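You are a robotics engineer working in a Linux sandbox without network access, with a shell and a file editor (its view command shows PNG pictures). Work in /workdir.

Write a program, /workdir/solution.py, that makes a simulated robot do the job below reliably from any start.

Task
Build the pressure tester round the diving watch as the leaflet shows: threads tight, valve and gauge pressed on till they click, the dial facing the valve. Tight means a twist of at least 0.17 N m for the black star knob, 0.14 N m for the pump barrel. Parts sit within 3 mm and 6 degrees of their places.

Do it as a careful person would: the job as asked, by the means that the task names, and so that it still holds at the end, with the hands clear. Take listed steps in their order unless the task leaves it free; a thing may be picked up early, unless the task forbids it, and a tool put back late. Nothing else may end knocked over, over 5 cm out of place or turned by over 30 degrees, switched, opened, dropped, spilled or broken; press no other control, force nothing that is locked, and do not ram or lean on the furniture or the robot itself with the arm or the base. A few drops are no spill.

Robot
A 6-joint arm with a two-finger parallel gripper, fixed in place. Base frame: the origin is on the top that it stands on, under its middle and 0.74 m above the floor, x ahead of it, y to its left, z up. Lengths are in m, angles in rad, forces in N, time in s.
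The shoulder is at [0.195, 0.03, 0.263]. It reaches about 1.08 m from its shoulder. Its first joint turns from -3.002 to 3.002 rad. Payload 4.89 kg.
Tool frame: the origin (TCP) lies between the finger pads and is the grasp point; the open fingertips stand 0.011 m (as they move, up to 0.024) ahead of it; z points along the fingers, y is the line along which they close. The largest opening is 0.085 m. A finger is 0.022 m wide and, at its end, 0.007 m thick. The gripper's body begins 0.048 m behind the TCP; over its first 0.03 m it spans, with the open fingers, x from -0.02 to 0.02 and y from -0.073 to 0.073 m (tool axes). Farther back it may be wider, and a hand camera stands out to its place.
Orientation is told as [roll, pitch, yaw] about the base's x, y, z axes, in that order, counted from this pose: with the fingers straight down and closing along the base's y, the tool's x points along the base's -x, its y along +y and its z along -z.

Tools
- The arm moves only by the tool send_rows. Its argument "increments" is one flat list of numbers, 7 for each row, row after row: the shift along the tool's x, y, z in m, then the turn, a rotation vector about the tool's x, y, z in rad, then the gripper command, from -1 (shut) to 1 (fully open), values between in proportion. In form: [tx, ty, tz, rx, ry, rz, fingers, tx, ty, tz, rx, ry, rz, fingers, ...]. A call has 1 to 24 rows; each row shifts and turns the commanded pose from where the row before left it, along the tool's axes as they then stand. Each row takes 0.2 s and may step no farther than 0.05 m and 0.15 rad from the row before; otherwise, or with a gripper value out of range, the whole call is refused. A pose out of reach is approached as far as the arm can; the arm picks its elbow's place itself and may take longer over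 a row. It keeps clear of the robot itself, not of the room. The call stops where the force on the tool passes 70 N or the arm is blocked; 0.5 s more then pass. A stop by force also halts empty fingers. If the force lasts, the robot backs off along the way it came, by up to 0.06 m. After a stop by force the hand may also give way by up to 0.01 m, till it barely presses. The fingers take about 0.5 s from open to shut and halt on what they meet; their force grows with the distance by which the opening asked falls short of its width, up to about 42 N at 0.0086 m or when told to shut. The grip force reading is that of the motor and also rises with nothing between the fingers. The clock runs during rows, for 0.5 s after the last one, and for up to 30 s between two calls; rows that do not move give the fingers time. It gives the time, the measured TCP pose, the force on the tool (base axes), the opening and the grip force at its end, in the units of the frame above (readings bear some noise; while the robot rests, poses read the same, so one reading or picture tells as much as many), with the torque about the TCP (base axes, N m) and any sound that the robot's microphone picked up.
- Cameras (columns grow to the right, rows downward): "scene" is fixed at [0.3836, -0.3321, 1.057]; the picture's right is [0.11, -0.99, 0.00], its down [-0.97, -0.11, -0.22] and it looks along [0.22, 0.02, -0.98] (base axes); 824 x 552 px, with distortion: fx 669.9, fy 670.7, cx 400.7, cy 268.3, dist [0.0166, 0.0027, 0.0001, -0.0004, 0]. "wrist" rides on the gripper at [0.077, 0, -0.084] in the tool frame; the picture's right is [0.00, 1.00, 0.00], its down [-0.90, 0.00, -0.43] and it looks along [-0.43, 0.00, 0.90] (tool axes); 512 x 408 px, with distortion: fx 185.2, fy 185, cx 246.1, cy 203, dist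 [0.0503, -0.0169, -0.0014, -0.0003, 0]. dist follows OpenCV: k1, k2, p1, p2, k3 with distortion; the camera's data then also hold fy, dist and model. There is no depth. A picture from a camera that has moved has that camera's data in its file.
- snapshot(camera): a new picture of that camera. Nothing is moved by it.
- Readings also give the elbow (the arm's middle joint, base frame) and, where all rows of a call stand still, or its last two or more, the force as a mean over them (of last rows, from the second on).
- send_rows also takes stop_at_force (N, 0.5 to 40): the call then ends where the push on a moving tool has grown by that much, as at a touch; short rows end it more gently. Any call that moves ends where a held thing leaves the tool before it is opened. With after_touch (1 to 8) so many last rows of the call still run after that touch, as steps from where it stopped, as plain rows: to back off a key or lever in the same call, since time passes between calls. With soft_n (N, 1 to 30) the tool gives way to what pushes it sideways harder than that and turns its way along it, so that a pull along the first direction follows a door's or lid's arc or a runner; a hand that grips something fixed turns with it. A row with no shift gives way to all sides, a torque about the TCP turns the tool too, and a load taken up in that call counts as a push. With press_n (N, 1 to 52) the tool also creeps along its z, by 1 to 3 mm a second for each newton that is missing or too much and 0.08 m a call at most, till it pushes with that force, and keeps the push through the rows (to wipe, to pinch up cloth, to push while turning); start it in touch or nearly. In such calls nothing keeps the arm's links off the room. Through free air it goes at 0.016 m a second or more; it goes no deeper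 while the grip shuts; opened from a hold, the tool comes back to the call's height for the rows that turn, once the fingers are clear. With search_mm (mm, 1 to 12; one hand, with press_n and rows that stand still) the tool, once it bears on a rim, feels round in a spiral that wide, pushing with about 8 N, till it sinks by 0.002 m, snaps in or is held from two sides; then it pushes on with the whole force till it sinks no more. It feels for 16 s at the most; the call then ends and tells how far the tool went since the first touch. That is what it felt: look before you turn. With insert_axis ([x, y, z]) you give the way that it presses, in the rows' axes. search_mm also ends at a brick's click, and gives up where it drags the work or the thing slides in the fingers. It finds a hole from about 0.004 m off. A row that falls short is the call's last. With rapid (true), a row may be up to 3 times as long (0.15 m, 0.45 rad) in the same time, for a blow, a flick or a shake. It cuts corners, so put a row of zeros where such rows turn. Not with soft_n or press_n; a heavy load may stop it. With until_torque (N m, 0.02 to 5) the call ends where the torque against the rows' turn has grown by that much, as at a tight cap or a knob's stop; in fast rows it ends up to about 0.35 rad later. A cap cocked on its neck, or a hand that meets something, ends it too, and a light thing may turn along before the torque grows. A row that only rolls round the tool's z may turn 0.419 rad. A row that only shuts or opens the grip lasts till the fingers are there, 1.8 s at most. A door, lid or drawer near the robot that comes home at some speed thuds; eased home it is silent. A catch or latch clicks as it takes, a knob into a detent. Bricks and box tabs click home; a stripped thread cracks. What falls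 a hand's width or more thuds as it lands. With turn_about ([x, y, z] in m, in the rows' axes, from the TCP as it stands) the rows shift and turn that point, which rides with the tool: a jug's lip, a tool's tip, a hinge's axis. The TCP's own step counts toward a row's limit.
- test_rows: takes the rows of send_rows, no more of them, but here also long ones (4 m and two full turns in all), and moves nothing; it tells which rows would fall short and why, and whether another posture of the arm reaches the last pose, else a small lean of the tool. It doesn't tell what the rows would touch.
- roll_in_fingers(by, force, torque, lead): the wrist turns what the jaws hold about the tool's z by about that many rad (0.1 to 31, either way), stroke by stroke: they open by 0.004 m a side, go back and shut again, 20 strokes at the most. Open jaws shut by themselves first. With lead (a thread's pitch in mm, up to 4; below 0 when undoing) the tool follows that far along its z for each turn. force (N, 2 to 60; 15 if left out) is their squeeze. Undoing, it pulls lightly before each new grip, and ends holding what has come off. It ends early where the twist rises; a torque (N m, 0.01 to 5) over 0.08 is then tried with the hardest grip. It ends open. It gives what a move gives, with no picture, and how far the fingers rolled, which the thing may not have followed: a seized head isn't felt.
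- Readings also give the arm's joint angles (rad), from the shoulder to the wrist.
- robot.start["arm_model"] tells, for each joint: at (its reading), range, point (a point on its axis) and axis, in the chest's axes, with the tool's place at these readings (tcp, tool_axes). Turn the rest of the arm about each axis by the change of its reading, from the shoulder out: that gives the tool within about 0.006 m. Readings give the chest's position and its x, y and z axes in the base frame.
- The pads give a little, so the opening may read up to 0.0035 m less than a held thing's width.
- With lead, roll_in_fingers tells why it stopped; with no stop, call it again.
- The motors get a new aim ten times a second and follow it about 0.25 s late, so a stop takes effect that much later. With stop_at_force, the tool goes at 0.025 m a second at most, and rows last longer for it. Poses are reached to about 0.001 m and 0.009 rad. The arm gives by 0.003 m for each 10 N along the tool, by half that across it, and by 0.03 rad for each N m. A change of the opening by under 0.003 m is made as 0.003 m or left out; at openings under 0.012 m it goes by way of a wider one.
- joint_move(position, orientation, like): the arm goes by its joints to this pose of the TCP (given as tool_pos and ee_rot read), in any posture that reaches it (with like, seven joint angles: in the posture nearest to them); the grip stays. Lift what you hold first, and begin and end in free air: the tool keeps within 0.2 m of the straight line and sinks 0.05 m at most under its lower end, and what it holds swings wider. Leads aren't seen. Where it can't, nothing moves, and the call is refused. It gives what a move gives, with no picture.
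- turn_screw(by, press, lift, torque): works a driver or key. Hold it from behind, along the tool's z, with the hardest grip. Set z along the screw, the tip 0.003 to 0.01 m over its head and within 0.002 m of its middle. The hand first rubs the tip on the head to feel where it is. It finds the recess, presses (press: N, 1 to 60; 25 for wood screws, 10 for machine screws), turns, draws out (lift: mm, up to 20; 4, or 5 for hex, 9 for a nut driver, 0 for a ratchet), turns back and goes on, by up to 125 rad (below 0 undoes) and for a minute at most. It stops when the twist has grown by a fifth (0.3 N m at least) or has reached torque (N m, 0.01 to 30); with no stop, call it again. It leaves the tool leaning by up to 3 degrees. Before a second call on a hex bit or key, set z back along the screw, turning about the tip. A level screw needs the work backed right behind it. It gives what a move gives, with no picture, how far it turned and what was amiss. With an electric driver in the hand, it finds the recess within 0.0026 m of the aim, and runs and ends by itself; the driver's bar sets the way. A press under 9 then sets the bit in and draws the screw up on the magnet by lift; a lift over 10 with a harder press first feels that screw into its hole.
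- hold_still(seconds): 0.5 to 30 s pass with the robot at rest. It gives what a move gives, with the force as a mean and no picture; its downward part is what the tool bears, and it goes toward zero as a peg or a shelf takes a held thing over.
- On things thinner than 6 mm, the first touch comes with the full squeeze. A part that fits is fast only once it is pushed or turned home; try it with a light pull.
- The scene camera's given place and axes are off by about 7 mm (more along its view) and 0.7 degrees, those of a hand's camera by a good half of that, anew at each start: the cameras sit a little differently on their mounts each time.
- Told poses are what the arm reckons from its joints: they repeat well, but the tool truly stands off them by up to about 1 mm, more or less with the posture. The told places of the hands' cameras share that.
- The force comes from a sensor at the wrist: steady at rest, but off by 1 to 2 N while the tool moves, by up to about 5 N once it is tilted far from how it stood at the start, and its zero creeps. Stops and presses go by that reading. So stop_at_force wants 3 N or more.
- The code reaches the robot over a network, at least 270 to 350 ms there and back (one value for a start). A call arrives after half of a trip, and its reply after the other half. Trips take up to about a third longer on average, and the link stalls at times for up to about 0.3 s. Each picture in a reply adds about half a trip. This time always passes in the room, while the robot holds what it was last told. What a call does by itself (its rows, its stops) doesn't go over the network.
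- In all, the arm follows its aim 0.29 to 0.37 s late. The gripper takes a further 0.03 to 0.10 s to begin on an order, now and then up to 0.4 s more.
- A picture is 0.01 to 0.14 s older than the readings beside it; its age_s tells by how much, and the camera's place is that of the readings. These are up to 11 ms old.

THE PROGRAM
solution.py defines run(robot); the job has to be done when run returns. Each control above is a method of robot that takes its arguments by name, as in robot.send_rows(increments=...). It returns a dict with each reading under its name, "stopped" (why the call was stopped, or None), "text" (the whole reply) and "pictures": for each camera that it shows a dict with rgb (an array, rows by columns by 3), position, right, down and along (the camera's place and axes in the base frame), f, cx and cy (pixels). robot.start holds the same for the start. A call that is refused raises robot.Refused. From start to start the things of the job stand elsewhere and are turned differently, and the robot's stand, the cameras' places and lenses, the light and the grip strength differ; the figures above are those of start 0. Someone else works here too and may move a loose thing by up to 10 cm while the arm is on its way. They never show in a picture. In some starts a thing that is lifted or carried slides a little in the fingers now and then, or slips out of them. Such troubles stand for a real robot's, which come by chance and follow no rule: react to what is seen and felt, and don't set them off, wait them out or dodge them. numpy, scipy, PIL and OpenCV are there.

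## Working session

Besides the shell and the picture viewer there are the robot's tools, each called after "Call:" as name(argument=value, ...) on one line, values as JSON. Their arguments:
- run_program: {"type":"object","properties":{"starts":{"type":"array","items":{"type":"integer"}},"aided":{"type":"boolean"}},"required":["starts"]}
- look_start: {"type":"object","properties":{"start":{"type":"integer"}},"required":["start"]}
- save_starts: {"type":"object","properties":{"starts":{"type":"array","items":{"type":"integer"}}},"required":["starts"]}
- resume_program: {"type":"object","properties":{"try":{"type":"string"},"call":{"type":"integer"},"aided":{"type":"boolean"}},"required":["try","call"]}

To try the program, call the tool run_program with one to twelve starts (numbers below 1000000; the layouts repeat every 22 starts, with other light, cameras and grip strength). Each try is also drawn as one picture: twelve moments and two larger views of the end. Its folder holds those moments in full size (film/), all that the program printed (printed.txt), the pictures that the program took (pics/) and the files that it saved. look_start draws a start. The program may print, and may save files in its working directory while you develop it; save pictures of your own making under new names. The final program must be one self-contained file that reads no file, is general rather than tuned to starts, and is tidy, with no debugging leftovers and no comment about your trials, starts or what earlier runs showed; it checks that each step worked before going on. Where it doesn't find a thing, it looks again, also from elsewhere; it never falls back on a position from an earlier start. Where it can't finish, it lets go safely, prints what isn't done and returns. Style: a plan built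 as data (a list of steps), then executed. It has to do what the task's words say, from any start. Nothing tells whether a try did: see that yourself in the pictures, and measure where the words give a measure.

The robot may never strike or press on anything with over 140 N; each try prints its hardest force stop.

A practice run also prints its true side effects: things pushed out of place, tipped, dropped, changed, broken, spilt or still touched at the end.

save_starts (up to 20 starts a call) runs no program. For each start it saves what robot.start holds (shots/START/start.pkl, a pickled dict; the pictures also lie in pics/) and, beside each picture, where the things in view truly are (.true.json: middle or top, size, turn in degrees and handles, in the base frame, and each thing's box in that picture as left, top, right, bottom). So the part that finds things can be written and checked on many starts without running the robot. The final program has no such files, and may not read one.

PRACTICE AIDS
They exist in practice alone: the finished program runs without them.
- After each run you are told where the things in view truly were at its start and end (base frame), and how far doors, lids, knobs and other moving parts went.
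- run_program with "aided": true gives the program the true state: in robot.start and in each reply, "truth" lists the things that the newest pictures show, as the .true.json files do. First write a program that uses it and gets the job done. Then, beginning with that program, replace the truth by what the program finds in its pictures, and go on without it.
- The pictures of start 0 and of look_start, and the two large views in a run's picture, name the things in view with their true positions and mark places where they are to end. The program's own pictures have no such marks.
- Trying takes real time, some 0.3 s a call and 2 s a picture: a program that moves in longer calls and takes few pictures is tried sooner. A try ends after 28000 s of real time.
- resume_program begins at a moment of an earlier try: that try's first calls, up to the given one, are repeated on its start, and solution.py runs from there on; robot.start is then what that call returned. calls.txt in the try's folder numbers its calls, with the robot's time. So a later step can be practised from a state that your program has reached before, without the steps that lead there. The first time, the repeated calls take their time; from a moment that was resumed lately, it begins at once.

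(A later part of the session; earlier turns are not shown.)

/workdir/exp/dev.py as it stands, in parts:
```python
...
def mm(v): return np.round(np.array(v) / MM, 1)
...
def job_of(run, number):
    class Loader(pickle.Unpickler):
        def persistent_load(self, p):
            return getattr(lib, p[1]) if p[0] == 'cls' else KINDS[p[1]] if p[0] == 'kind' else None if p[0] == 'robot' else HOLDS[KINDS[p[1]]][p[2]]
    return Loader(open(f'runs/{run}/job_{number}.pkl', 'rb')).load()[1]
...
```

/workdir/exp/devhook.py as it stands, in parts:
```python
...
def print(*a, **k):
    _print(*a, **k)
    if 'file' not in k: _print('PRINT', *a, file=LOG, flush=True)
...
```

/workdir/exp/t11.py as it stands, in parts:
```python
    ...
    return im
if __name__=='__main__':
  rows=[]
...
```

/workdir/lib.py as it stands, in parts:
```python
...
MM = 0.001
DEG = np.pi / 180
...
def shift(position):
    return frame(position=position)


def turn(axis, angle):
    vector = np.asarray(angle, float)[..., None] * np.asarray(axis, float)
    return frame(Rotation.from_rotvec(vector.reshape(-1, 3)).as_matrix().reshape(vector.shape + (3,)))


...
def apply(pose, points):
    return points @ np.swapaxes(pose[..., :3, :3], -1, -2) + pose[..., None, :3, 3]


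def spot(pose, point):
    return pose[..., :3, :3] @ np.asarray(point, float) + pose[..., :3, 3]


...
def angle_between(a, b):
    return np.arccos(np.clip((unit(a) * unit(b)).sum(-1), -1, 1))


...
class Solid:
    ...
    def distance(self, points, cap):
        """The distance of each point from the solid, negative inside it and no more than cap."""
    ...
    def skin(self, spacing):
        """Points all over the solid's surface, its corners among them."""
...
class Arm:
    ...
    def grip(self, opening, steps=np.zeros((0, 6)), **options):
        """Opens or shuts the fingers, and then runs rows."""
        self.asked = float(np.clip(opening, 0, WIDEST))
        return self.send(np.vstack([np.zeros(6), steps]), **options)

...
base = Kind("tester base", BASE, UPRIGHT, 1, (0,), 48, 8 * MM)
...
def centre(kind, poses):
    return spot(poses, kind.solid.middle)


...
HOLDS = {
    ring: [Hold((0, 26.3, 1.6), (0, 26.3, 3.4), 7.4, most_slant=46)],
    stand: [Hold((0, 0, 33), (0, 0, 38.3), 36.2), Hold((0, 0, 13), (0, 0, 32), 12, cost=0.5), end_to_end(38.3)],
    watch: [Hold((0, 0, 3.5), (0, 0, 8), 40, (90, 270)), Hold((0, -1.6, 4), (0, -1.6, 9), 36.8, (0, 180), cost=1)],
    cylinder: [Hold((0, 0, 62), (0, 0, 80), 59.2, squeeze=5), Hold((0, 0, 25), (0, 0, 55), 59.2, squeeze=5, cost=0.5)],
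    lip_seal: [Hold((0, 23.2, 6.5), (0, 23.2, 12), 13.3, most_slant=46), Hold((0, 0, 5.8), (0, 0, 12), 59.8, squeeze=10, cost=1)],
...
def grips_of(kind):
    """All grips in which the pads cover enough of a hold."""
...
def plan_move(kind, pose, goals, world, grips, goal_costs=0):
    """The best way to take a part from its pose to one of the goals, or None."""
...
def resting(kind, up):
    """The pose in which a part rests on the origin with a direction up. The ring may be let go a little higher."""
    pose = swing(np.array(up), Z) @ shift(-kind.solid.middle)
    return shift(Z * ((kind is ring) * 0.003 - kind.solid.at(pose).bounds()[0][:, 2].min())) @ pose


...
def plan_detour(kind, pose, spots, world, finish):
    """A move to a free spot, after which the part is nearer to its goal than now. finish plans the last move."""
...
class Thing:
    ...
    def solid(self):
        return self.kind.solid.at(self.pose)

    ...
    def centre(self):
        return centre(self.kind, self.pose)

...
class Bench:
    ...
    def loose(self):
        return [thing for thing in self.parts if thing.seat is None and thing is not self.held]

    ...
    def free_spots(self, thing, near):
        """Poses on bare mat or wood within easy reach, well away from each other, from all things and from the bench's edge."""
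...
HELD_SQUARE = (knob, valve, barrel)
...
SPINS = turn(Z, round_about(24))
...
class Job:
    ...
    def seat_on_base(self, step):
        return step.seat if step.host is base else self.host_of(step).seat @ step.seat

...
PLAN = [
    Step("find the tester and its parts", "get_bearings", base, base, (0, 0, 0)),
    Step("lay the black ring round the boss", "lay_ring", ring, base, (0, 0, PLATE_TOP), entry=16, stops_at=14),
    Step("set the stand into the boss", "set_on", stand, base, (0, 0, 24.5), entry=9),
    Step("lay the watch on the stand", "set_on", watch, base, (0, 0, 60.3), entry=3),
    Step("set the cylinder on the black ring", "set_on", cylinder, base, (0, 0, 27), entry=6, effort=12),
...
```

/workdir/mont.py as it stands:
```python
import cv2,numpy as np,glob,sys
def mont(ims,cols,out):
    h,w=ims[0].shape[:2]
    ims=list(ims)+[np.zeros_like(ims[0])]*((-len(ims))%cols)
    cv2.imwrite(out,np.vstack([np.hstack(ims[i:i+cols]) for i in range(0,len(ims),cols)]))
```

```bash
cd /workdir && cat src/70_job.py exp/devhook.py
```

```text
# ---------------------------------------------------------------- the job

ATTEMPTS = 8


@dataclass
class Step:
    """One step of the leaflet. Its place is the part's seat on its host; the other lengths are heights over that seat."""
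    text: str
    action: str
    kind: Kind
    host: Kind
    place: tuple
    entry: float = 0
    stops_at: float = 0
    effort: float = 0
    slack: float = 3

    @property
    def seat(self):
        return shift(np.array(self.place) * MM)


class Job:
    """Carries out steps. Each of them checks its result, and raises Trouble if that is not as it should be."""

    def __init__(self, robot):
        self.arm = Arm(robot)
        self.bench = Bench(robot, self.arm)
        self.hand = Hand(self.arm, self.bench)
        self.placed, self.clicks_before = {}, {}
        self.attempt, self.spin, self.tool_at_seat = 0, None, None

    def carry_out(self, step):
        trouble = None
        for self.attempt in range(ATTEMPTS):
            try:
                if trouble:
                    self.recover(trouble)
                return getattr(self, step.action)(step)
            except Trouble as caught:
                trouble = caught
                print(f"{step.text}: {trouble}")
                if isinstance(trouble, Lost) and self.bench.held:
                    self.hand.forget().lose()
        raise trouble

    def recover(self, trouble):
        """Gets back to a state from which the step can begin anew."""
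        hand, bench = self.hand, self.bench
        hand.back_off()
        if isinstance(trouble, Moved):
            bench.find_base(0.1)
        elif bench.held and self.attempt % 2 == 0:
            hand.put_aside()

    def host_of(self, step):
        return self.bench.base if step.host is base else next(thing for thing in self.bench.built() if thing.kind is step.host)

    def seat_on_base(self, step):
        return step.seat if step.host is base else self.host_of(step).seat @ step.seat

    def part_for(self, step):
        """The part that the step has begun with, or else the nearest one of its kind."""
        key = (step.kind, step.place)
        if key not in self.placed:
            spare = [thing for thing in self.bench.parts if thing.kind is step.kind and thing not in self.placed.values()]
            self.placed[key] = min(spare, key=lambda thing: 9 if thing.pose is None else norm(thing.centre - self.bench.base.centre))
        return self.placed[key]

    # ------------------------------------------------------------ putting a part in

    def insert(self, step):
        """Fetches the part and lowers it onto its seat till it stops. Says False if it lies there already."""
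        arm, hand, thing, host = self.arm, self.hand, self.part_for(step), self.host_of(step)
        if thing is not self.bench.held:
            thing.seat = None
            views = self.bench.locate(thing)
            if self.attempt % 2 and self.sits(step, step.stops_at):
                return False
            goal = self.seat_on_base(step) @ shift(Z * step.stops_at * MM)
            hand.fetch(thing, views, goal @ (SPINS[:1] if step.kind.folds == 1 else SPINS))
            self.spin = turn(Z, heading(inverse(host.pose) @ hand.move.goal)) if step.kind.folds != 1 else np.eye(4)
        self.tool_at_seat = hand.bring(host, step.seat @ self.spin, step.entry * MM)
        arm.line(shift(-Z * 0.003) @ self.tool_at_seat, MM if step.entry < 30 else 0.002, stop_at_force=TOUCH)
        on_the_rim = max(step.stops_at + 2, step.entry - 2.5) * MM
        if step.kind is not ring and self.height > on_the_rim:
            arm.wait(3, press_n=10, search_mm=3, insert_axis=(-arm.pose[2, :3]).tolist())
            arm.line(arm.pose)
            self.lower(TOUCH)
            if self.height > on_the_rim:
                raise Trouble(f"the {step.kind.name} does not go in")
        return True

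    @property
    def height(self):
        """How far the held part is over its seat."""
        return (self.arm.pose - self.tool_at_seat)[2, 3]

    def lower(self, force):
        """Lowers the held part toward its seat till it bears with a force. What gives way is passed."""
        for _ in range(8):
            height = self.height
            goal = shift(-Z * (height + 0.002 + GIVE[2] * force)) @ self.arm.pose
            if not self.arm.line(goal, 0.002 if height > 0.01 else MM, stop_at_force=force) or self.height > height - MM:
                return

    def press_from_above(self, thing, poses, opening, force):
        arm = self.arm
        pose = self.hand.poise(poses @ shift(-Z * fingertip(opening)), opening, thing)
        arm.line(shift(Z * 0.004) @ pose, stop_at_force=TOUCH)
        arm.line(shift(-Z * 0.012) @ pose, MM, stop_at_force=TOUCH)
        arm.wait(6, press_n=force)
        self.hand.back_off()

    def press_on_top(self, thing, force):
        top = spot(thing.pose, Z * thing.kind.solid.bounds()[1][:, 2].max())
        self.press_from_above(thing, shift(top) @ SPINS @ DOWN, 0, force)

    # ------------------------------------------------------------ checking how it sits

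    def inspect(self, step):
        """Renews the pose of a part that has been let go at its seat."""
        bench, thing = self.bench, self.part_for(step)
        kind = laid_ring if step.kind is ring else step.kind
        views = bench.look_at(centre(kind, bench.base.pose @ self.seat_on_base(step)), 3, 0.03, thing)
        bench.calibrate(views, bench.base.pose)
        home = bench.base.pose @ self.seat_on_base(step)
        quality, thing.pose = best_of(refine(views, kind, pose, bench.solids(thing))
                                      for pose in (home, thing.pose, shift(Z * 0.003) @ home))
        self.quality = quality
        if quality < 0.25 - 1.5 * kind.faintness:
            raise Trouble(f"the {step.kind.name} is not at its seat")

    def offset(self, step):
        """How far the part is aside, above and askew of its seat."""
        kind = step.kind
        local = inverse(self.bench.base.pose @ self.seat_on_base(step)) @ self.part_for(step).pose
        away = centre(kind, local) - kind.solid.middle
        return norm(away[:2]), away[2], norm(to_step(local)[3:]) if kind.folds == 1 else angle_between(local[:3, 2], Z)

    def sits(self, step, higher=0):
        """Whether the part is on its seat, or else over it by so many mm at the most, and then maybe a little askew."""
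        aside, above, askew = self.offset(step)
        return aside < 0.003 and -step.slack < above / MM < step.slack + higher and askew < (14 if higher else 6) * DEG

    def accept(self, step):
        """Counts the part as built in, if it sits on its seat."""
        thing = self.part_for(step)
        if not self.sits(step):
            raise Trouble(f"the {step.kind.name} does not sit right")
        self.bench.build_in(thing, self.bench.base.pose @ step.seat if step.kind in (ring, cylinder) else thing.pose)

    # ------------------------------------------------------------ the actions

    def get_bearings(self, _):
        self.bench.get_bearings()

    def check(self, step):
        self.inspect(step)
        self.accept(step)

    def lay_ring(self, step):
        """Lets the ring go just over the boss, and presses it down round that where it hangs."""
        thing = self.part_for(step)
        if self.insert(step):
            self.hand.let_go()
        self.inspect(step)
        for _ in range(3):
            _, above, askew = self.offset(step)
            if self.sits(step, step.stops_at) and (above > 0.0015 or askew > 5 * DEG):
                poses = self.bench.base.pose @ step.seat @ turn(Z, round_about(6) + 30 * DEG) @ shift(Z * 0.01) @ DOWN
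                slopes = np.abs(poses[:, :3, 1] @ thing.pose[:3, 2])
                self.press_from_above(thing, poses[slopes > 0.95 * slopes.max()], 0.053, 14)
                self.inspect(step)
        self.accept(step)

    def set_on(self, step):
        if self.insert(step):
            if step.effort:
                self.lower(step.effort)
            if self.height > (step.stops_at + 4) * MM:
                raise Trouble(f"the {step.kind.name} does not go home")
            self.hand.let_go()
        self.inspect(step)
        if step.stops_at and self.sits(step, step.stops_at) and not self.sits(step):
            self.press_on_top(self.part_for(step), step.effort)
            self.inspect(step)
        self.accept(step)

    def press_on(self, step):
        """Pushes the part on, harder and harder, till it clicks: first as it is held, then with the fingertips."""
        arm, thing = self.arm, self.part_for(step)
        clicks = self.clicks_before.setdefault(thing, arm.clicks)
        if arm.clicks == clicks and self.insert(step):
            for force in (12, 20, 28, 36, 44):
                if arm.clicks == clicks and self.height > -0.002:
                    arm.push(force)
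            self.hand.let_go()
        self.inspect(step)
        for force in (40, 52):
            if self.sits(step, step.entry) and (arm.clicks == clicks or not self.sits(step)):
                self.press_on_top(thing, force)
                self.inspect(step)
        if arm.clicks == clicks:
            raise Trouble(f"the {step.kind.name} does not click")
        self.accept(step)

    def screw_on(self, step):
        """Sets the part on its thread and runs it down till it is nearly home."""
        bench, thing = self.bench, self.part_for(step)
        screwing = Screwing(self.hand, thing, step.seat)
        if thing.seat is None and self.insert(step):
            pose = bench.base.pose @ step.seat @ shift(Z * step.stops_at * MM) @ self.spin
            bench.build_in(self.hand.forget(), pose)
            screwing.start()
        else:
            bench.build_in(thing, bench.base.pose @ step.seat @ shift(Z * max(0, self.offset(step)[1])))
            screwing.come_round()
        screwing.run_down(0.0012)
        screwing.leave()

    def tighten(self, step):
        thing = self.part_for(step)
        if thing.seat is None:
            self.screw_on(step)
        screwing = Screwing(self.hand, thing, step.seat)
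        screwing.come_round()
        screwing.tighten(step.effort)
        screwing.leave()

    def stand_clear(self):
        """Puts down what is still held, and lifts the hand away."""
        if self.bench.held:
            self.hand.put_aside()
        self.hand.back_off()
        self.arm.open_wide(self.bench.world())
        self.arm.line(shift(Z * max(0.01, min(0.08, 0.33 - self.arm.pose[2, 3]))) @ self.arm.pose, FAST)


def knob_step(text, action, number, torque=0):
    angle = ROD_ANGLES[number - 1]
    return Step(text.format(number), action, knob, base, (ROD_CIRCLE * np.cos(angle), ROD_CIRCLE * np.sin(angle), 121),
                entry=12, stops_at=5.8, effort=torque)


def barrel_step(text, action, torque=0):
    return Step(text, action, barrel, base, (STUD_X, 0, 25.4), entry=8, stops_at=4.2, effort=torque)


PLAN = [
    Step("find the tester and its parts", "get_bearings", base, base, (0, 0, 0)),
    Step("lay the black ring round the boss", "lay_ring", ring, base, (0, 0, PLATE_TOP), entry=16, stops_at=14),
    Step("set the stand into the boss", "set_on", stand, base, (0, 0, 24.5), entry=9),
    Step("lay the watch on the stand", "set_on", watch, base, (0, 0, 60.3), entry=3),
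    Step("set the cylinder on the black ring", "set_on", cylinder, base, (0, 0, 27), entry=6, effort=12),
    Step("set the lip seal into the cylinder", "set_on", lip_seal, base, (0, 0, 101.2), entry=6, slack=4.5),
    Step("lower the lid over the rods", "set_on", lid, base, (0, 0, 113), entry=20, effort=12, slack=4),
    *[knob_step("run knob {} down its rod", "screw_on", number) for number in (1, 2, 3)],
    *[knob_step("turn knob {} till it bears", "tighten", number, SNUG) for number in (3, 2)],
    *[knob_step("tighten knob {}", "tighten", number, 0.23) for number in (1, 3, 2)],
    *[knob_step("check that knob {} is down", "check", number) for number in (1, 2, 3)],
    Step("check that the lid is level", "check", lid, base, (0, 0, 113)),
    Step("press the valve on", "press_on", valve, lid, (0, VALVE_Y, 12), entry=7.5, stops_at=3),
    Step("press the gauge on, its dial facing the valve", "press_on", gauge, lid, (0, 0, 25), entry=9, stops_at=3),
    barrel_step("screw the pump barrel onto its stud", "screw_on"),
    barrel_step("tighten the pump barrel", "tighten", 0.2),
    barrel_step("check that the pump barrel is down", "check"),
    Step("slide the plunger into the barrel", "set_on", plunger, barrel, (0, 0, 21.3), entry=70.7, stops_at=7, effort=15),
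]


def run(robot):
    job, left = Job(robot), list(PLAN)
    try:
        while left:
            job.carry_out(left[0])
            left.pop(0)
    except Trouble:
        print("Not done:", "; ".join(step.text for step in left))
    try:
        job.stand_clear()
    except Trouble as trouble:
        print("The hand could not be lifted clear:", trouble)
import os, pickle, time, sys, io
np.set_printoptions(precision=2, suppress=True, linewidth=220)
LOG = open('log.txt', 'w')
START = int(os.getcwd().split('start')[-1]) if 'start' in os.getcwd() else -1
def log(*a): print(*a, file=LOG, flush=True)
_print = print
def print(*a, **k):
    _print(*a, **k)
    if 'file' not in k: _print('PRINT', *a, file=LOG, flush=True)
def mm(v): return np.round(np.array(v) / MM, 1)
def st(p):
    s = to_step(p); return f'{mm(s[:3])} {np.round(s[3:] / DEG, 1)}'
def short(kind): return kind.name.split()[-1]

class Spy:
    """logs every call"""
    def __init__(self, robot):
        self._r, self.start, self.Refused, self.n, self.truth, self.shots, self.job = robot, robot.start, robot.Refused, 0, {}, [], None
        self.see(robot.start); self.last = {a: b for a, b in robot.start.items() if a not in ('pictures', 'text')}
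    def see(self, r):
        T = r.get('truth') or []
        for name in {t['name'] for t in T}:
            x = [t for t in T if t['name'] == name]
            held = self.job and self.job.bench.held and self.job.bench.held.kind.name == name
            if name in self.truth and name != 'black star knob' and len(x) == 1 and name in KINDS and not held:
                d = norm(np.subtract(x[0]['centre'], self.truth[name][0]['centre']))
                if d > 0.006: log('  SHIFTED', name, round(d / MM), 'tilt', self.truth[name][0]['tilt'], '->', x[0]['tilt'], 'z', x[0]['centre'][2])
            old = [o for o in self.truth.get(name, []) if name == 'black star knob' and len(x) < 3 and all(norm(np.subtract(o['centre'], t['centre'])) > 0.01 for t in x)]
            self.truth[name] = (x + old)[:3]
    def __getattr__(self, name):
        f = getattr(self._r, name)
        def call(**k):
            r = f(**k); self.n += 1; self.see(r)
            o = {a: b for a, b in k.items() if a not in ('increments', 'insert_axis')}
            rows = len(k.get('increments', [])) // 7
            if name == 'snapshot':
                self.shots.append(dict(n=self.n, cam=k['camera'], pic={a: b for a, b in r['pictures'][k['camera']].items() if a != 'rgb'}, truth=r.get('truth'), opening=self.last['opening']))
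                log(self.n, 'snap', len(self.shots) - 1)
            elif name != 'test_rows':
                self.last = {a: b for a, b in r.items() if a not in ('pictures', 'text')}
                known = ('text','pictures','clock','tool_pos','ee_rot','wrist_force','torque','opening','gripper_force','joint angles','elbow','chest position','chest axes','truth','stopped','mean force','mean torque',"joints allow a turn about the tool's z of")
                log(self.n, name[:4], rows, o or '', f"t{r['clock']:.0f}", mm(r['tool_pos']), 'F', np.array(r['wrist_force']), 'T', r['torque'], 'o', mm(r['opening']), r['gripper_force'], (r['stopped'] or '')[:45], {a: b for a, b in r.items() if a not in known and not a.startswith('stopped')} or '')
            return r
        return call

KINDS = {k.name: k for k in (ring, stand, watch, cylinder, lip_seal, lid, knob, valve, gauge, barrel, plunger, base, leaflet, seal_board, pump_board, knob_board, gear_board)}
class Saver(pickle.Pickler):
    def persistent_id(self, o):
        if isinstance(o, type) and globals().get(o.__name__) is o: return ('cls', o.__name__)
        if isinstance(o, Kind): return ('kind', o.name)
        if isinstance(o, Spy): return ('robot',)
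        if isinstance(o, Hold): return next(('hold', k.name, h.index(o)) for k, h in HOLDS.items() if o in h)
def load_job(path, robot):
    class Loader(pickle.Unpickler):
        def persistent_load(self, p):
            return globals()[p[1]] if p[0] == 'cls' else KINDS[p[1]] if p[0] == 'kind' else robot if p[0] == 'robot' else HOLDS[KINDS[p[1]]][p[2]]
    return Loader(open(path, 'rb')).load()
def save_job(job, number):
    job.arm.reply = {a: b for a, b in job.arm.reply.items() if a != 'pictures'}
    Saver(open(f'job_{number}.pkl', 'wb')).dump((job.arm.robot.n, job))
    pickle.dump(job.arm.robot.shots, open('shots.pkl', 'wb'))

def nearest_truth(robot, thing):
    return min(robot.truth.get(thing.kind.name, [None]), key=lambda t: t and norm(thing.centre - t['centre']))
def err(robot, thing):
    t = thing.pose is not None and nearest_truth(robot, thing)
    return f"err {mm(thing.centre - t['centre'])} tilt {angle_between(thing.pose[:3, 2], Z) / DEG:.1f} true {t['tilt']}" if t else ''
def traced(cls, name, after):
    f = getattr(cls, name)
    def g(self, *a, **k):
        log('>', name); r = f(self, *a, **k); after(self, r, *a); return r
    setattr(cls, name, g)
def _surveyed(s, r, *a):
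    o = ''
    for p in s.loose():
        t = p.pose is not None and nearest_truth(s.robot, p)
        o += f" {short(p.kind)}:" + ('MISSING' if p.pose is None else f"{getattr(p, 'quality', 0) * 100:.0f}" + (f"/{norm(p.centre - t['centre']) / MM:.0f}" if t else ''))
    log('SURVEY leaflet', round(s.leaflet_quality, 2), 'boards', [round(float(b.quality), 2) for b in s.boards], 'mount', st(s.camera.error), o)
traced(Bench, 'survey', _surveyed)
traced(Bench, 'locate', lambda s, r, t: log('located', short(t.kind), round(t.quality, 2), mm(t.centre), err(s.robot, t)))
traced(Hand, 'look', lambda s, r, *a: log('in hand', st(s.in_hand @ s.move.on_part), np.round(s.quality, 2), err(s.arm.robot, Thing(s.bench.held.kind, r.tool @ s.in_hand))))
traced(Hand, 'reach_for', lambda s, r, g, *a: log('reached', round(s.last_look, 2), st(inverse(g) @ s.arm.pose)))
traced(Bench, 'sight', lambda s, r, h, v: log('host seen', round(s.sight_quality, 2), st(inverse(h.pose) @ r), mm(s.base.pose[:2, 3]), round(heading(s.base.pose) / DEG, 1)))
traced(Job, 'insert', lambda s, r, *a: log('inserted', mm(s.height) if r else 'ALREADY', s.arm.load))
traced(Arm, 'push', lambda s, r, f: log('pushed', f, mm(s.pose[:3, 3]), s.load, s.clicks))
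traced(Job, 'lower', lambda s, r, f: log('lowered', f, mm(s.height)))
def _yaw(s, p):
    t = nearest_truth(s.arm.robot, s.part_for(p)); b = s.arm.robot.truth.get('tester base')
    return f"yaw {(t['yaw'] - b[0]['yaw'] + 180) % 360 - 180:.0f} z {t['centre'][2]}" if t and b else ''
traced(Job, 'inspect', lambda s, r, p: log('inspected', round(s.quality, 2), mm(s.offset(p)[:2]), round(s.offset(p)[2] / DEG, 1), err(s.arm.robot, s.part_for(p)), _yaw(s, p)))
traced(Bench, 'look_round', lambda s, r, t: log('looked round', short(t.kind), round(t.quality, 2), err(s.robot, t), [(mm(x['centre']), x['tilt']) for x in s.robot.truth.get(t.kind.name, [])]))
traced(Job, 'press_from_above', lambda s, r, *a: log('pressed', a[-1], s.arm.clicks))
_run = Screwing.run
def srun(self, steps, **o):
    before = self.arm.joints[5]; r = _run(self, steps, **o)
    self.trace = getattr(self, 'trace', '') + (f" [{self.arm.joints[5] - before:.1f}{'!' * r}]" if len(steps) > 1 else '') + f" {(self.arm.twist - self.rest_twist) * 100:.0f}"
    return r
Screwing.run = srun
traced(Screwing, 'leave', lambda s, r: log('TURNS', getattr(s, 'trace', ''), err(s.arm.robot, s.thing)))
_take = Hand.take
def take(self, thing, m, views):
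    log('TAKE', f"lean {m.grip.lean / DEG:.0f} hold {HOLDS[thing.kind].index(m.grip.hold)} at {mm(m.grip.pose[:3, 3])} cost {m.cost:.2f} open {mm(m.opening)} {mm(m.release)} tilts {[round(angle_between((p @ m.on_part)[:3, 2], -Z) / DEG) for p in (thing.pose, m.goal)]} to {mm(m.goal[:3, 3])} tilt {angle_between(m.goal[:3, 2], Z) / DEG:.0f}")
    return _take(self, thing, m, views)
Hand.take = take

DROP, DROPS, RNG = {}, {}, np.random.default_rng(START + 1000)
_follow = Arm.follow
def follow(self, poses, pace):
    """practice: let a carried part fall on the way"""
    job = self.robot.job; held = job.bench.held
    if held and not DROPS.get(held) and len(poses) > 4:
        DROPS[held] = True
        if RNG.random() < DROP.get(held.kind, DROP.get(None, 0)):
            share = RNG.uniform(0.15, 1); k = max(2, int(len(poses) * share))
            _follow(self, poses[:k], pace)
            way = unit(poses[min(k + 1, len(poses) - 1)][:3, 3] - poses[k - 2][:3, 3]) * pace * (share < 0.95)
            step = np.append(self.pose[:3, :3].T @ way, np.zeros(3))
            tilt = RNG.uniform(0, 0.12) * (RNG.random() < 0.6) * RNG.choice((-1, 1))
            rows = self.rows(np.tile(step * 0.3 + (0, 0, 0, 0, tilt, 0), (4, 1)))
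            asked, self.asked = self.asked, min(WIDEST, self.opening + 0.006)
            rows += self.rows(np.tile(step, (4, 1))); self.asked = asked
            rows += self.rows(np.zeros((3, 6)))
            log('INJECTED DROP', short(held.kind), round(share, 2), round(tilt * 4 / DEG))
            self.note(self.robot.send_rows(increments=rows))
            if self.grip_force < 1 or self.opening < 0.002: raise Lost('dropped for practice')
            raise Trouble('practice drop failed')
    return _follow(self, poses, pace)
Arm.follow = follow

RESUME, choose = None, lambda plan: plan
def run(robot):
    robot = Spy(robot); plan, first = choose(list(PLAN)), 0
    if RESUME:
        first = RESUME[1]; robot.n, job = load_job(f'/workdir/runs/{RESUME[0]}/job_{first}.pkl', robot); job.arm.note(robot.start)
    else:
        job = Job(robot)
    robot.job = job
    try:
        for number, step in list(enumerate(plan))[first:]:
            save_job(job, number); log('=====', number, step.text, 'call', robot.n, 't', robot.last['clock'])
            job.carry_out(step)
        log('===== END', robot.last['clock'])
    except Exception:
        import traceback; log(traceback.format_exc()[-1500:])
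    finally:
        save_job(job, 99)
    try:
        job.stand_clear()
    finally:
        pickle.dump(robot.shots, open('shots.pkl', 'wb')); log('cpu', time.process_time())
```

```bash
cd /workdir && python3 build.py && python3 -c "import lib; print(len(lib.PLAN))" && cat exp/dev.py exp/t38.py exp/e4.py exp/sub.py build.py; ls runs; ls runs/019_start0; python3 -m pyflakes lib.py 2>&1 | head
```

```text
25
import sys; sys.path.insert(0,'/workdir')
from lib import *
import pickle,time,glob
from mont import mont
np.set_printoptions(precision=3,suppress=True,linewidth=200)
def load(path):
    d=pickle.load(open(path,'rb')); cam=Camera(); sc=Camera()
    for l in d['log']:
        l['view']=View(l['pic'],cam,l['pose'],l['opening']) if l['cam']=='wrist' else View(l['pic'],sc)
    d['cam']=cam; d['scene']=sc; d['T']={t['name']:t for t in d['start']['truth']}
    return d
def base_truth(d):
    t=d['T']['tester base']; return shift(np.array(t['centre'])*[1,1,0])@turn(Z,t['yaw']*DEG)@shift([-0.0303,0.0024,0])
def bgr(view): return np.clip(view.image[...,::-1]*(165/WHITE_LEVEL),0,255).astype(np.uint8)
def overlay(view,items,centre=None,half=None,size=400,reach=2):
    if centre is None:
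        s,p=items[0]; lo,hi=s.at(p).bounds(); centre=(lo.min(0)+hi.max(0))/2; half=half or norm(hi.max(0)-lo.min(0))*0.6
    c,dep=view.project(centre); k=size/(2*half*view.focal/dep)
    M=np.array([[k,0,size/2-k*c[0]],[0,k,size/2-k*c[1]]])
    im=cv2.warpAffine(bgr(view),M,(size,size),flags=cv2.INTER_CUBIC)
    for s,p in items:
        m=match_edges(view,s,p,reach)
        if m is None: continue
        px=view.project(apply(p,m.points))[0]*k+M[:,2]
        for q,w,o in zip(px,m.weights,m.offsets):
            cv2.circle(im,(int(round(q[0]*8)),int(round(q[1]*8))),8,(0,255,0) if w>0.1 and abs(o)<0.7 else (255,0,255),-1,cv2.LINE_AA,3)
    return im

def calibrated(s,run='009'):
    import os
    d=load(f'runs/{run}_start{s}/data.pkl'); f=f'runs/{run}_start{s}/cal.pkl'
    if os.path.exists(f): d['cam'].error,d['scene'].error,d['base']=pickle.load(open(f,'rb'))
    else:
        V=[l['view'] for l in d['log'] if l['cam']=='wrist']; K=spread_of((5,5,0.3),(0.05,0.05,2))
        B=fit(V[:6],BASE,base_truth(d),(10,8,6,4,3),known=K,camera=d['cam']); d['base']=fit(V,BASE,B,(3,2,2),known=K,camera=d['cam'])
        pickle.dump((d['cam'].error,d['scene'].error,d['base']),open(f,'wb'))
    d['V']=[l['view'] for l in d['log'] if l['cam']=='wrist']
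    return d
SOL={'black seal ring':RING,'watch stand':STAND,'diving watch':WATCH,'clear cylinder':CYLINDER,'orange lip seal':LIP_SEAL,'chamber lid':LID,'pump plunger':PLUNGER,'black star knob':KNOB,'pressure gauge':GAUGE,'red bleed valve':VALVE,'pump barrel':BARREL}
def middle(s):
    p=s.skin(0.002); return (p.min(0)+p.max(0))/2

KINDS = {k.name: k for k in (ring, stand, watch, cylinder, lip_seal, lid, knob, valve, gauge, barrel, plunger, base, leaflet, seal_board, pump_board, knob_board, gear_board)}
def mm(v): return np.round(np.array(v) / MM, 1)
def st(p):
    s = to_step(p); return f'{mm(s[:3])} {np.round(s[3:] / DEG, 1)}'
def state(run,tag):
    d=pickle.load(open(glob.glob(f'runs/{run}*')[0]+f'/state_{tag}.pkl','rb'))
    bench = Bench.__new__(Bench); bench.camera = Camera()
    bench.camera.error, bench.camera.mat, bench.fixtures = d['error'], d['mat'], Solid(*d['fixtures'])
    bench.leaflet=d.get('leaflet'); bench.things = [Thing(KINDS[n], p, s) for n, p, s in d['things']]; bench.base = next(t for t in bench.things if t.kind is base)
    return bench
def shots(run,bench):
    S=pickle.load(open(glob.glob(f'runs/{run}*')[0]+'/shots.pkl','rb')); V=[]
    for s in S:
        v=View(s['pic'],bench.camera,opening=s['last']['opening']); v.tool=v.told@inverse(CAMERA_MOUNT); v.n=s['n']; v.truth=s['reply'].get('truth'); V.append(v)
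    return V
def get(bench,kind): return next(t for t in bench.things if t.kind is kind)

import lib, os
class Spy:
    pass
def job_of(run, number):
    class Loader(pickle.Unpickler):
        def persistent_load(self, p):
            return getattr(lib, p[1]) if p[0] == 'cls' else KINDS[p[1]] if p[0] == 'kind' else None if p[0] == 'robot' else HOLDS[KINDS[p[1]]][p[2]]
    return Loader(open(f'runs/{run}/job_{number}.pkl', 'rb')).load()[1]
def views(run, camera, first=0, last=None):
    S = pickle.load(open(f'runs/{run}/shots.pkl', 'rb'))
    files = sorted((f for f in glob.glob(f'runs/{run}/pics/*.png') if not os.path.basename(f).startswith('000_')), key=lambda f: int(os.path.basename(f).split('_')[0]))
    import json
    k0 = next(k for k, f in enumerate(files) if norm(np.subtract(json.load(open(f[:-3] + 'json'))['position'], S[0]['pic']['position'])) < 3e-4)
    files = files[k0:]
    V = []
    for i, (s, f) in list(enumerate(zip(S, files)))[first:last]:
        if s['cam'] != 'wrist': continue
        v = View(dict(s['pic'], rgb=cv2.imread(f)[..., ::-1]), camera, opening=s['opening']); v.tool = v.told @ inverse(CAMERA_MOUNT); v.n = s['n']; v.i = i; v.truth = s['truth']; V.append(v)
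    return V
def truths(V):
    TT = {}
    for v in V:
        for n in KINDS:
            x = [t for t in v.truth or [] if t['name'] == n]
            if x and len(x) >= len(TT.get(n, [])): TT[n] = x
    return TT
from dev import *
import lib
N=[0]; P=lib.plan_move
def pm(*a):
    N[0]+=1; return P(*a)
lib.plan_move=pm
def show(m,pose):
    return m and f"lean {m.grip.lean / DEG:.0f} cost {m.cost:.2f} goal {mm(m.goal[:3,3])} tilt {angle_between(m.goal[:3,2],Z)/DEG:.0f} tooltilts {[round(angle_between((p @ m.on_part)[:3, 2], -Z) / DEG) for p in (pose, m.goal)]}"
for run,n,kind,si in (('018_start11',4,gauge,-4),('018_start11',99,gauge,-4),('018_start3',99,valve,-5),('018_start17',5,barrel,-3)):
    job=job_of(run,n); b=job.bench; th=next(t for t in b.parts if t.kind is kind); step=PLAN[si]
    world=b.world(th); grips=[g for g in grips_of(kind) if g.hold is HOLDS[kind][0] and (g.is_square or kind is not barrel)]
    goals=job.seat_on_base(step)@shift(Z*step.stops_at*MM)@(SPINS[:1] if kind.folds==1 else SPINS)
    finish=lambda p: lib.plan_move(kind,p,b.base.pose@goals,world,grips)
    pose=th.pose; print(run,kind.name,mm(th.centre),'base',mm(b.base.pose[:3,3]),heading(b.base.pose)/DEG)
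    for k in range(4):
        t=time.time(); N[0]=0; m=finish(pose); print('  direct',round(time.time()-t,1),show(m,pose))
        if m: break
        m=plan_detour(kind,pose,b.free_spots(th,centre(kind,pose)),world,finish); print('  detour',round(time.time()-t,1),N[0],show(m,pose))
        if not m: break
        pose=m.goal
from dataclasses import replace
def choose(plan):
    if START not in (3, 11, 13): return plan
    return [plan[0], replace(plan[4], place=(0, 0, 22)), replace(plan[6], place=(0, 0, 102))] + plan[-5:]
def sub(path, old, new, count=1):
    path = path if '/' in path else next(f for f in __import__('glob').glob('/workdir/src/' + path + '*.py'))
    s = open(path).read()
    assert s.count(old) >= 1, (path, old)
    open(path, 'w').write(s.replace(old, new, count))
import glob,sys
src='\n\n'.join(open(f).read().rstrip('\n')+'\n' for f in sorted(glob.glob('/workdir/src/*.py')))
open('/workdir/lib.py','w').write(src)
open('/workdir/solution.py','w').write(src+''.join('\n\n'+open(f).read() for f in sys.argv[1:]))
003_start12
004_start12
005_start12
005_start20
005_start4
006_start12
007_start36
008_start1
008_start10
008_start12
008_start34
008_start5
008_start56
009_start0
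009_start1
009_start10
009_start2
009_start3
009_start4
009_start5
009_start6
009_start7
009_start8
009_start9
010_start16
011_start16
012_start12
013_start12
014_start12
014_start16
015_start12
016_start12
017_start11
017_start14
017_start17
018_start11
018_start14
018_start17
018_start3
019_start0
019_start1
019_start11
019_start13
019_start2
019_start3
019_start4
019_start5
019_start6
019_start7
019_start8
019_start9
calls.txt
film
film.png
job_0.pkl
job_1.pkl
job_10.pkl
job_11.pkl
job_12.pkl
job_13.pkl
job_14.pkl
job_15.pkl
job_16.pkl
job_17.pkl
job_18.pkl
job_19.pkl
job_2.pkl
job_20.pkl
job_3.pkl
job_4.pkl
job_5.pkl
job_6.pkl
job_7.pkl
job_8.pkl
job_9.pkl
job_99.pkl
log.txt
pics
printed.txt
shots.pkl
solution.py
python3.13: No module named pyflakes
```

```bash
cd /workdir
cat > exp/t50.py <<'E'
from dev import *
import lib,sys
N=[0]; P=lib.plan_move
def pm(*a):
    N[0]+=1; return P(*a)
lib.plan_move=pm
def show(m,pose,kind):
    return m and f"h{HOLDS[kind].index(m.grip.hold)} lean {m.grip.lean / DEG:.0f} c{m.cost:.1f} ->tilt {angle_between(m.goal[:3,2],Z)/DEG:.0f} tt{[round(angle_between((p @ m.on_part)[:3, 2], -Z) / DEG) for p in (pose, m.goal)]}"
def chain(job,th,step,pose):
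    b=job.bench; kind=th.kind; th.pose=pose
    world=b.world(th); grips=[g for g in grips_of(kind) if g.hold is HOLDS[kind][0] and (g.is_square or kind not in HELD_SQUARE)]
    goals=job.seat_on_base(step)@shift(Z*step.stops_at*MM)@(SPINS[:1] if kind.folds==1 else SPINS)
    finish=lambda p: lib.plan_move(kind,p,b.base.pose@goals,world,grips)
    out=[]
    for k in range(5):
        t=time.time(); N[0]=0; m=finish(pose)
        if m: out.append(f'DONE {time.time()-t:.0f}s '+show(m,pose,kind)); break
        m=plan_detour(kind,pose,b.free_spots(th,centre(kind,pose)),world,finish); out.append(f'{time.time()-t:.0f}s/{N[0]} {show(m,pose,kind)}')
        if not m: out.append('FAIL'); break
        pose=m.goal
    return ' | '.join(out)
STEP={ring:1,stand:2,watch:3,cylinder:4,lip_seal:5,lid:6,knob:7,valve:19,gauge:20,barrel:21,plunger:24}
OLD={ring:1,stand:2,watch:3,cylinder:4,lip_seal:5,lid:6,knob:7,valve:15,gauge:16,barrel:17,plunger:19}
TILTS={ring:(0,),stand:(0,70,180),watch:(0,180),cylinder:(0,90),lip_seal:(0,180),lid:(0,160),knob:(0,70,180),valve:(0,88,180),gauge:(0,90,-90),barrel:(0,90,180),plunger:(0,86,180)}
if __name__=='__main__':
    run=sys.argv[1]; rng=np.random.default_rng(int(sys.argv[2]))
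    for kind in STEP:
        if len(sys.argv)>3 and kind.name.split()[-1] not in sys.argv[3:]: continue
        job=job_of(run,OLD[kind]); b=job.bench; th=next(t for t in b.loose() if t.kind is kind); step=PLAN[STEP[kind]]
        print(kind.name,'as found:',chain(job,th,step,th.pose),flush=True)
        for tilt in TILTS[kind]:
            rest=resting(kind,np.cos(tilt*DEG)*Z+np.sin(tilt*DEG)*Y)
            if kind is ring: rest=shift(-Z*0.003)@rest
            w=b.world(th)
            while True:
                p=spot(b.frame,(rng.uniform(-.35,.35),rng.uniform(-.45,-.1),0))*(1,1,0)
                pose=shift(p)@turn(Z,rng.uniform(0,7))@rest
                if w[1:].distance(apply(pose,kind.solid.skin(4*MM)),0.01).min()>0.002: break
            print('   tilt',tilt,mm(p[:2]),chain(job,th,step,pose),flush=True)
E
grep '=====' runs/019_start0/log.txt | cut -c1-70; (timeout 550 python3 exp/t50.py 019_start0 0 > v/t50a.txt 2>&1 &) ; timeout 550 python3 exp/t50.py 019_start5 1 > v/t50b.txt 2>&1; cat v/t50a.txt v/t50b.txt
```

```text
===== 0 find the tester and its parts call 0 t 0.0
===== 1 lay the black ring round the boss call 42 t 74.7
===== 2 set the stand into the boss call 117 t 271.3
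===== 3 lay the watch on the stand call 161 t 363.0
===== 4 set the cylinder on the black ring call 204 t 454.4
===== 5 set the lip seal into the cylinder call 244 t 540.5
===== 6 lower the lid over the rods call 288 t 630.1
===== 7 run knob 1 down its rod call 328 t 711.3
===== 8 run knob 2 down its rod call 376 t 819.2
===== 9 run knob 3 down its rod call 428 t 935.3
===== 10 tighten knob 3 call 477 t 1043.9
===== 11 tighten knob 2 call 523 t 1170.3
===== 12 tighten knob 1 call 677 t 1421.0
===== 13 tighten knob 3 call 735 t 1540.6
===== 14 tighten knob 2 call 758 t 1579.1
===== 15 check that the lid is level call 793 t 1634.0
===== 16 press the valve on call 801 t 1648.4
===== 17 press the gauge on, its dial facing the valve call 881 t 1806
===== 18 screw the pump barrel onto its stud call 959 t 1960.4
===== 19 tighten the pump barrel call 1036 t 2122.8
===== 20 slide the plunger into the barrel call 1054 t 2158.6
===== END 2434.5
black seal ring as found: DONE 1s h0 lean -15 c1.8 ->tilt 0 tt[16, 15]
   tilt 0 [ 675.8 -256.8] 2s/25 None | FAIL
watch stand as found: DONE 1s h0 lean 7 c0.0 ->tilt 0 tt[7, 8]
   tilt 0 [ 627.8 -553.2] DONE 1s h0 lean 7 c0.0 ->tilt 0 tt[7, 8]
   tilt 70 [ 632.1 -381.6] DONE 1s h0 lean -60 c1.0 ->tilt 0 tt[10, 60]
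   tilt 180 [ 513.6 -172.7] 23s/19 h1 lean 150 c2.5 ->tilt 90 tt[30, 60] | DONE 0s h0 lean 60 c1.3 ->tilt 0 tt[33, 60]
diving watch as found: DONE 1s h0 lean -22 c1.3 ->tilt 0 tt[15, 23]
   tilt 0 [ 398.6 -266.3] DONE 1s h0 lean 0 c0.9 ->tilt 0 tt[0, 0]
black seal ring as found: DONE 1s h0 lean 15 c2.2 ->tilt 0 tt[16, 15]
   tilt 0 [ 305.4 -348.2] 2s/25 None | FAIL
watch stand as found: DONE 1s h0 lean -7 c0.0 ->tilt 0 tt[7, 8]
   tilt 0 [  77.9 -438.8] DONE 0s h0 lean 7 c0.0 ->tilt 0 tt[8, 8]
   tilt 70 [ 119.7 -263. ] 15s/19 h1 lean 75 c3.4 ->tilt 90 tt[43, 15] | DONE 1s h0 lean 60 c1.1 ->tilt 0 tt[30, 60]
   tilt 180 [ 123.7 -535.6] 13s/19 h1 lean 150 c2.3 ->tilt 90 tt[30, 60] | DONE 1s h0 lean 60 c1.1 ->tilt 0 tt[30, 60]
diving watch as found: DONE 0s h0 lean -15 c1.4 ->tilt 0 tt[9, 15]
   tilt 0 [ 102.  -671.9] DONE 1s h0 lean 0 c1.0 ->tilt 0 tt[0, 0]
   tilt 180 [  56.3 -255.6] 8s/45 None | FAIL
Traceback (most recent call last):
  File "/workdir/exp/t50.py", line 30, in <module>
    print(kind.name,'as found:',chain(job,th,step,th.pose),flush=True)
                                ~~~~~^^^^^^^^^^^^^^^^^^^^^
  File "/workdir/exp/t50.py", line 16, in chain
    t=time.time(); N[0]=0; m=finish(pose)
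                             ~~~~~~^^^^^^
  File "/workdir/exp/t50.py", line 13, in <lambda>
    finish=lambda p: lib.plan_move(kind,p,b.base.pose@goals,world,grips)
                     ~~~~~~~~~~~~~^^^^^^^^^^^^^^^^^^^^^^^^^^^^^^^^^^^^^^
  File "/workdir/exp/t50.py", line 5, in pm
    N[0]+=1; return P(*a)
                    ~^^^^
  File "/workdir/lib.py", line 1308, in plan_move
    poses = pose @ np.array([on_part for _, on_part in options])
            ~~~~~^~~~~~~~~~~~~~~~~~~~~~~~~~~~~~~~~~~~~~~~~~~~~~~
ValueError: matmul: Input operand 0 does not have enough dimensions (has 0, gufunc core with signature (n?,k),(k,m?)->(n?,m?) requires 1)
```

```bash
cd /workdir && pkill -f t50.py; sed -i "s/        print(kind.name,'as found:',chain(job,th,step,th.pose),flush=True)/        print(kind.name,'as found:',th.pose is not None and chain(job,th,step,th.pose),flush=True)/; s/if kind is ring: rest=shift(-Z\*0.003)@rest/if kind is ring: rest=np.eye(4)/" exp/t50.py && (timeout 560 python3 exp/t50.py 019_start0 0 ring valve gauge barrel plunger knob > v/t50a.txt 2>&1 &) ; timeout 560 python3 exp/t50.py 019_start5 1 ring cylinder seal lid valve gauge barrel plunger > v/t50b.txt 2>&1; sleep 5; cat v/t50a.txt v/t50b.txt
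```

```text
black seal ring as found: DONE 1s h0 lean -15 c1.8 ->tilt 0 tt[16, 15]
   tilt 0 [ 675.8 -256.8] DONE 1s h0 lean 0 c0.9 ->tilt 0 tt[0, 0]
black star knob as found: DONE 0s h0 lean 0 c0.0 ->tilt 0 tt[3, 0]
   tilt 0 [ 627.8 -553.2] DONE 0s h0 lean 0 c0.0 ->tilt 0 tt[0, 0]
   tilt 70 [ 632.1 -381.6] 1s/4 h0 lean -45 c0.6 ->tilt 0 tt[25, 45] | DONE 0s h0 lean 0 c0.0 ->tilt 0 tt[0, 0]
   tilt 180 [ 513.6 -172.7] 8s/31 h0 lean 142 c3.2 ->tilt 110 tt[38, 32] | 1s/4 h0 lean 60 c1.7 ->tilt 0 tt[50, 60] | DONE 0s h0 lean 0 c0.0 ->tilt 0 tt[0, 0]
red bleed valve as found: 9s/75 h0 lean 82 c1.8 ->tilt 90 tt[6, 7] | 1s/4 h0 lean 60 c1.5 ->tilt 0 tt[30, 60] | DONE 0s h0 lean 0 c0.1 ->tilt 1 tt[0, 1]
   tilt 0 [ 692.  -521.5] DONE 0s h0 lean 0 c0.1 ->tilt 1 tt[0, 1]
   tilt 88 [ 398.6 -266.3] 1s/4 h0 lean 60 c1.8 ->tilt 0 tt[28, 60] | DONE 0s h0 lean 0 c0.1 ->tilt 1 tt[0, 1]
   tilt 180 [ 646.3 -474.2] 19s/75 h1 lean 128 c3.8 ->tilt 90 tt[52, 38] | 1s/4 h0 lean 60 c1.5 ->tilt 0 tt[30, 60] | DONE 0s h0 lean 0 c0.1 ->tilt 1 tt[0, 1]
pressure gauge as found: 5s/15 h0 lean 90 c0.9 ->tilt 90 tt[1, 0] | DONE 0s h0 lean -45 c0.8 ->tilt 0 tt[45, 45]
   tilt 0 [ 444.4 -288.2] DONE 0s h0 lean -7 c0.0 ->tilt 0 tt[8, 7]
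   tilt 90 [ 559.  -194.1] DONE 0s h0 lean -52 c1.0 ->tilt 0 tt[37, 52]
   tilt -90 [ 582.  -160.6] DONE 1s h0 lean 60 c2.8 ->tilt 0 tt[30, 60]
pump barrel as found: 1s/4 h1 lean 60 c1.0 ->tilt 0 tt[31, 60] | DONE 0s h0 lean 0 c0.0 ->tilt 0 tt[0, 0]
   tilt 0 [ 684.9 -570. ] DONE 0s h0 lean 0 c0.0 ->tilt 0 tt[0, 0]
   tilt 90 [ 690.6 -520.8] 12s/75 h1 lean 82 c2.0 ->tilt 90 tt[31, 7] | 1s/4 h0 lean 52 c0.7 ->tilt 0 tt[37, 52] | DONE 0s h0 lean 0 c0.0 ->tilt 0 tt[0, 0]
   tilt 180 [ 693.6 -572.8] 14s/75 h1 lean 135 c1.6 ->tilt 90 tt[45, 45] | 1s/4 h0 lean -52 c0.7 ->tilt 0 tt[37, 52] | DONE 0s h0 lean 0 c0.0 ->tilt 0 tt[0, 0]
pump plunger as found: DONE 1s h0 lean 0 c0.0 ->tilt 0 tt[0, 0]
   tilt 0 [ 414.7 -223.2] DONE 1s h0 lean 0 c0.0 ->tilt 0 tt[0, 0]
   tilt 86 [ 576.1 -474.7] DONE 0s h0 lean -60 c2.5 ->tilt 0 tt[38, 60]
   tilt 180 [ 248.8 -156.1] 7s/19 h0 lean 135 c2.3 ->tilt 90 tt[45, 45] | DONE 0s h0 lean 52 c0.7 ->tilt 0 tt[37, 52]
black seal ring as found: DONE 1s h0 lean 15 c2.2 ->tilt 0 tt[16, 15]
   tilt 0 [ 305.4 -348.2] DONE 0s h0 lean 0 c0.9 ->tilt 0 tt[0, 0]
clear cylinder as found: False
   tilt 0 [ 119.7 -263. ] DONE 0s h0 lean 22 c0.2 ->tilt 0 tt[23, 22]
   tilt 90 [ 102.  -671.9] DONE 0s h0 lean -45 c0.7 ->tilt 0 tt[45, 45]
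orange lip seal as found: DONE 2s h0 lean 15 c2.6 ->tilt 0 tt[16, 15]
   tilt 0 [  56.6 -256. ] 2s/4 h0 lean -38 c2.8 ->tilt 0 tt[38, 38] | DONE 1s h0 lean 0 c2.0 ->tilt 0 tt[0, 0]
   tilt 180 [  31.6 -314.3] 5s/25 None | FAIL
chamber lid as found: DONE 1s h0 lean 0 c0.0 ->tilt 0 tt[8, 0]
   tilt 0 [  90.4 -796.1] DONE 1s h0 lean 0 c0.0 ->tilt 0 tt[0, 0]
   tilt 160 [  58. -704.] 46s/30 h1 lean -128 c1.4 ->tilt 90 tt[32, 38] | DONE 2s h0 lean -45 c0.8 ->tilt 0 tt[45, 45]
red bleed valve as found: 1s/4 h0 lean 45 c0.5 ->tilt 0 tt[8, 45] | DONE 0s h0 lean 0 c0.1 ->tilt 1 tt[0, 1]
   tilt 0 [ 159.  -235.4] 1s/4 h0 lean 30 c0.4 ->tilt 0 tt[30, 30] | DONE 0s h0 lean 0 c0.1 ->tilt 1 tt[0, 1]
   tilt 88 [  96.8 -605.3] 1s/4 h0 lean 60 c1.6 ->tilt 0 tt[28, 60] | DONE 0s h0 lean 0 c0.1 ->tilt 1 tt[0, 1]
   tilt 180 [ 117.7 -125. ] 11s/37 None | FAIL
pressure gauge as found: 5s/15 h0 lean -90 c0.8 ->tilt 90 tt[1, 0] | DONE 0s h0 lean -45 c0.8 ->tilt 1 tt[45, 44]
   tilt 0 [ 220.2 -358.4] DONE 1s h0 lean 15 c1.3 ->tilt 1 tt[15, 14]
   tilt 90 [ 123.2 -818.2] DONE 0s h0 lean -60 c1.2 ->tilt 1 tt[30, 59]
   tilt -90 [ 116.8 -172.2] 49s/69 None | FAIL
pump barrel as found: 1s/4 h1 lean 60 c1.7 ->tilt 0 tt[31, 60] | DONE 0s h0 lean 0 c0.0 ->tilt 0 tt[0, 0]
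   tilt 0 [  79.4 -610.2] DONE 0s h0 lean 0 c0.0 ->tilt 0 tt[0, 0]
   tilt 90 [  98.2 -198.1] 15s/37 None | FAIL
   tilt 180 [ 139.2 -340.5] 17s/75 h1 lean 150 c1.6 ->tilt 90 tt[30, 60] | 1s/4 h0 lean -52 c0.7 ->tilt 0 tt[37, 52] | DONE 0s h0 lean 0 c0.0 ->tilt 0 tt[0, 0]
pump plunger as found: DONE 1s h0 lean 0 c0.0 ->tilt 0 tt[0, 0]
   tilt 0 [ 209.4 -602.1] DONE 1s h0 lean 0 c0.0 ->tilt 0 tt[0, 0]
   tilt 86 [ 106.3 -463.1] DONE 1s h0 lean 60 c2.2 ->tilt 0 tt[38, 60]
   tilt 180 [  79.8 -714.6] 6s/19 h0 lean 150 c2.0 ->tilt 90 tt[30, 60] | DONE 0s h0 lean 45 c0.6 ->tilt 0 tt[45, 45]
```

```bash
cd /workdir && echo "DROP = {}" > exp/e5.py && python3 build.py exp/devhook.py exp/e5.py && free -m
```

```text
               total        used        free      shared  buff/cache   available
Mem:            3984         345        3582          13         285        3639
Swap:              0           0           0
```

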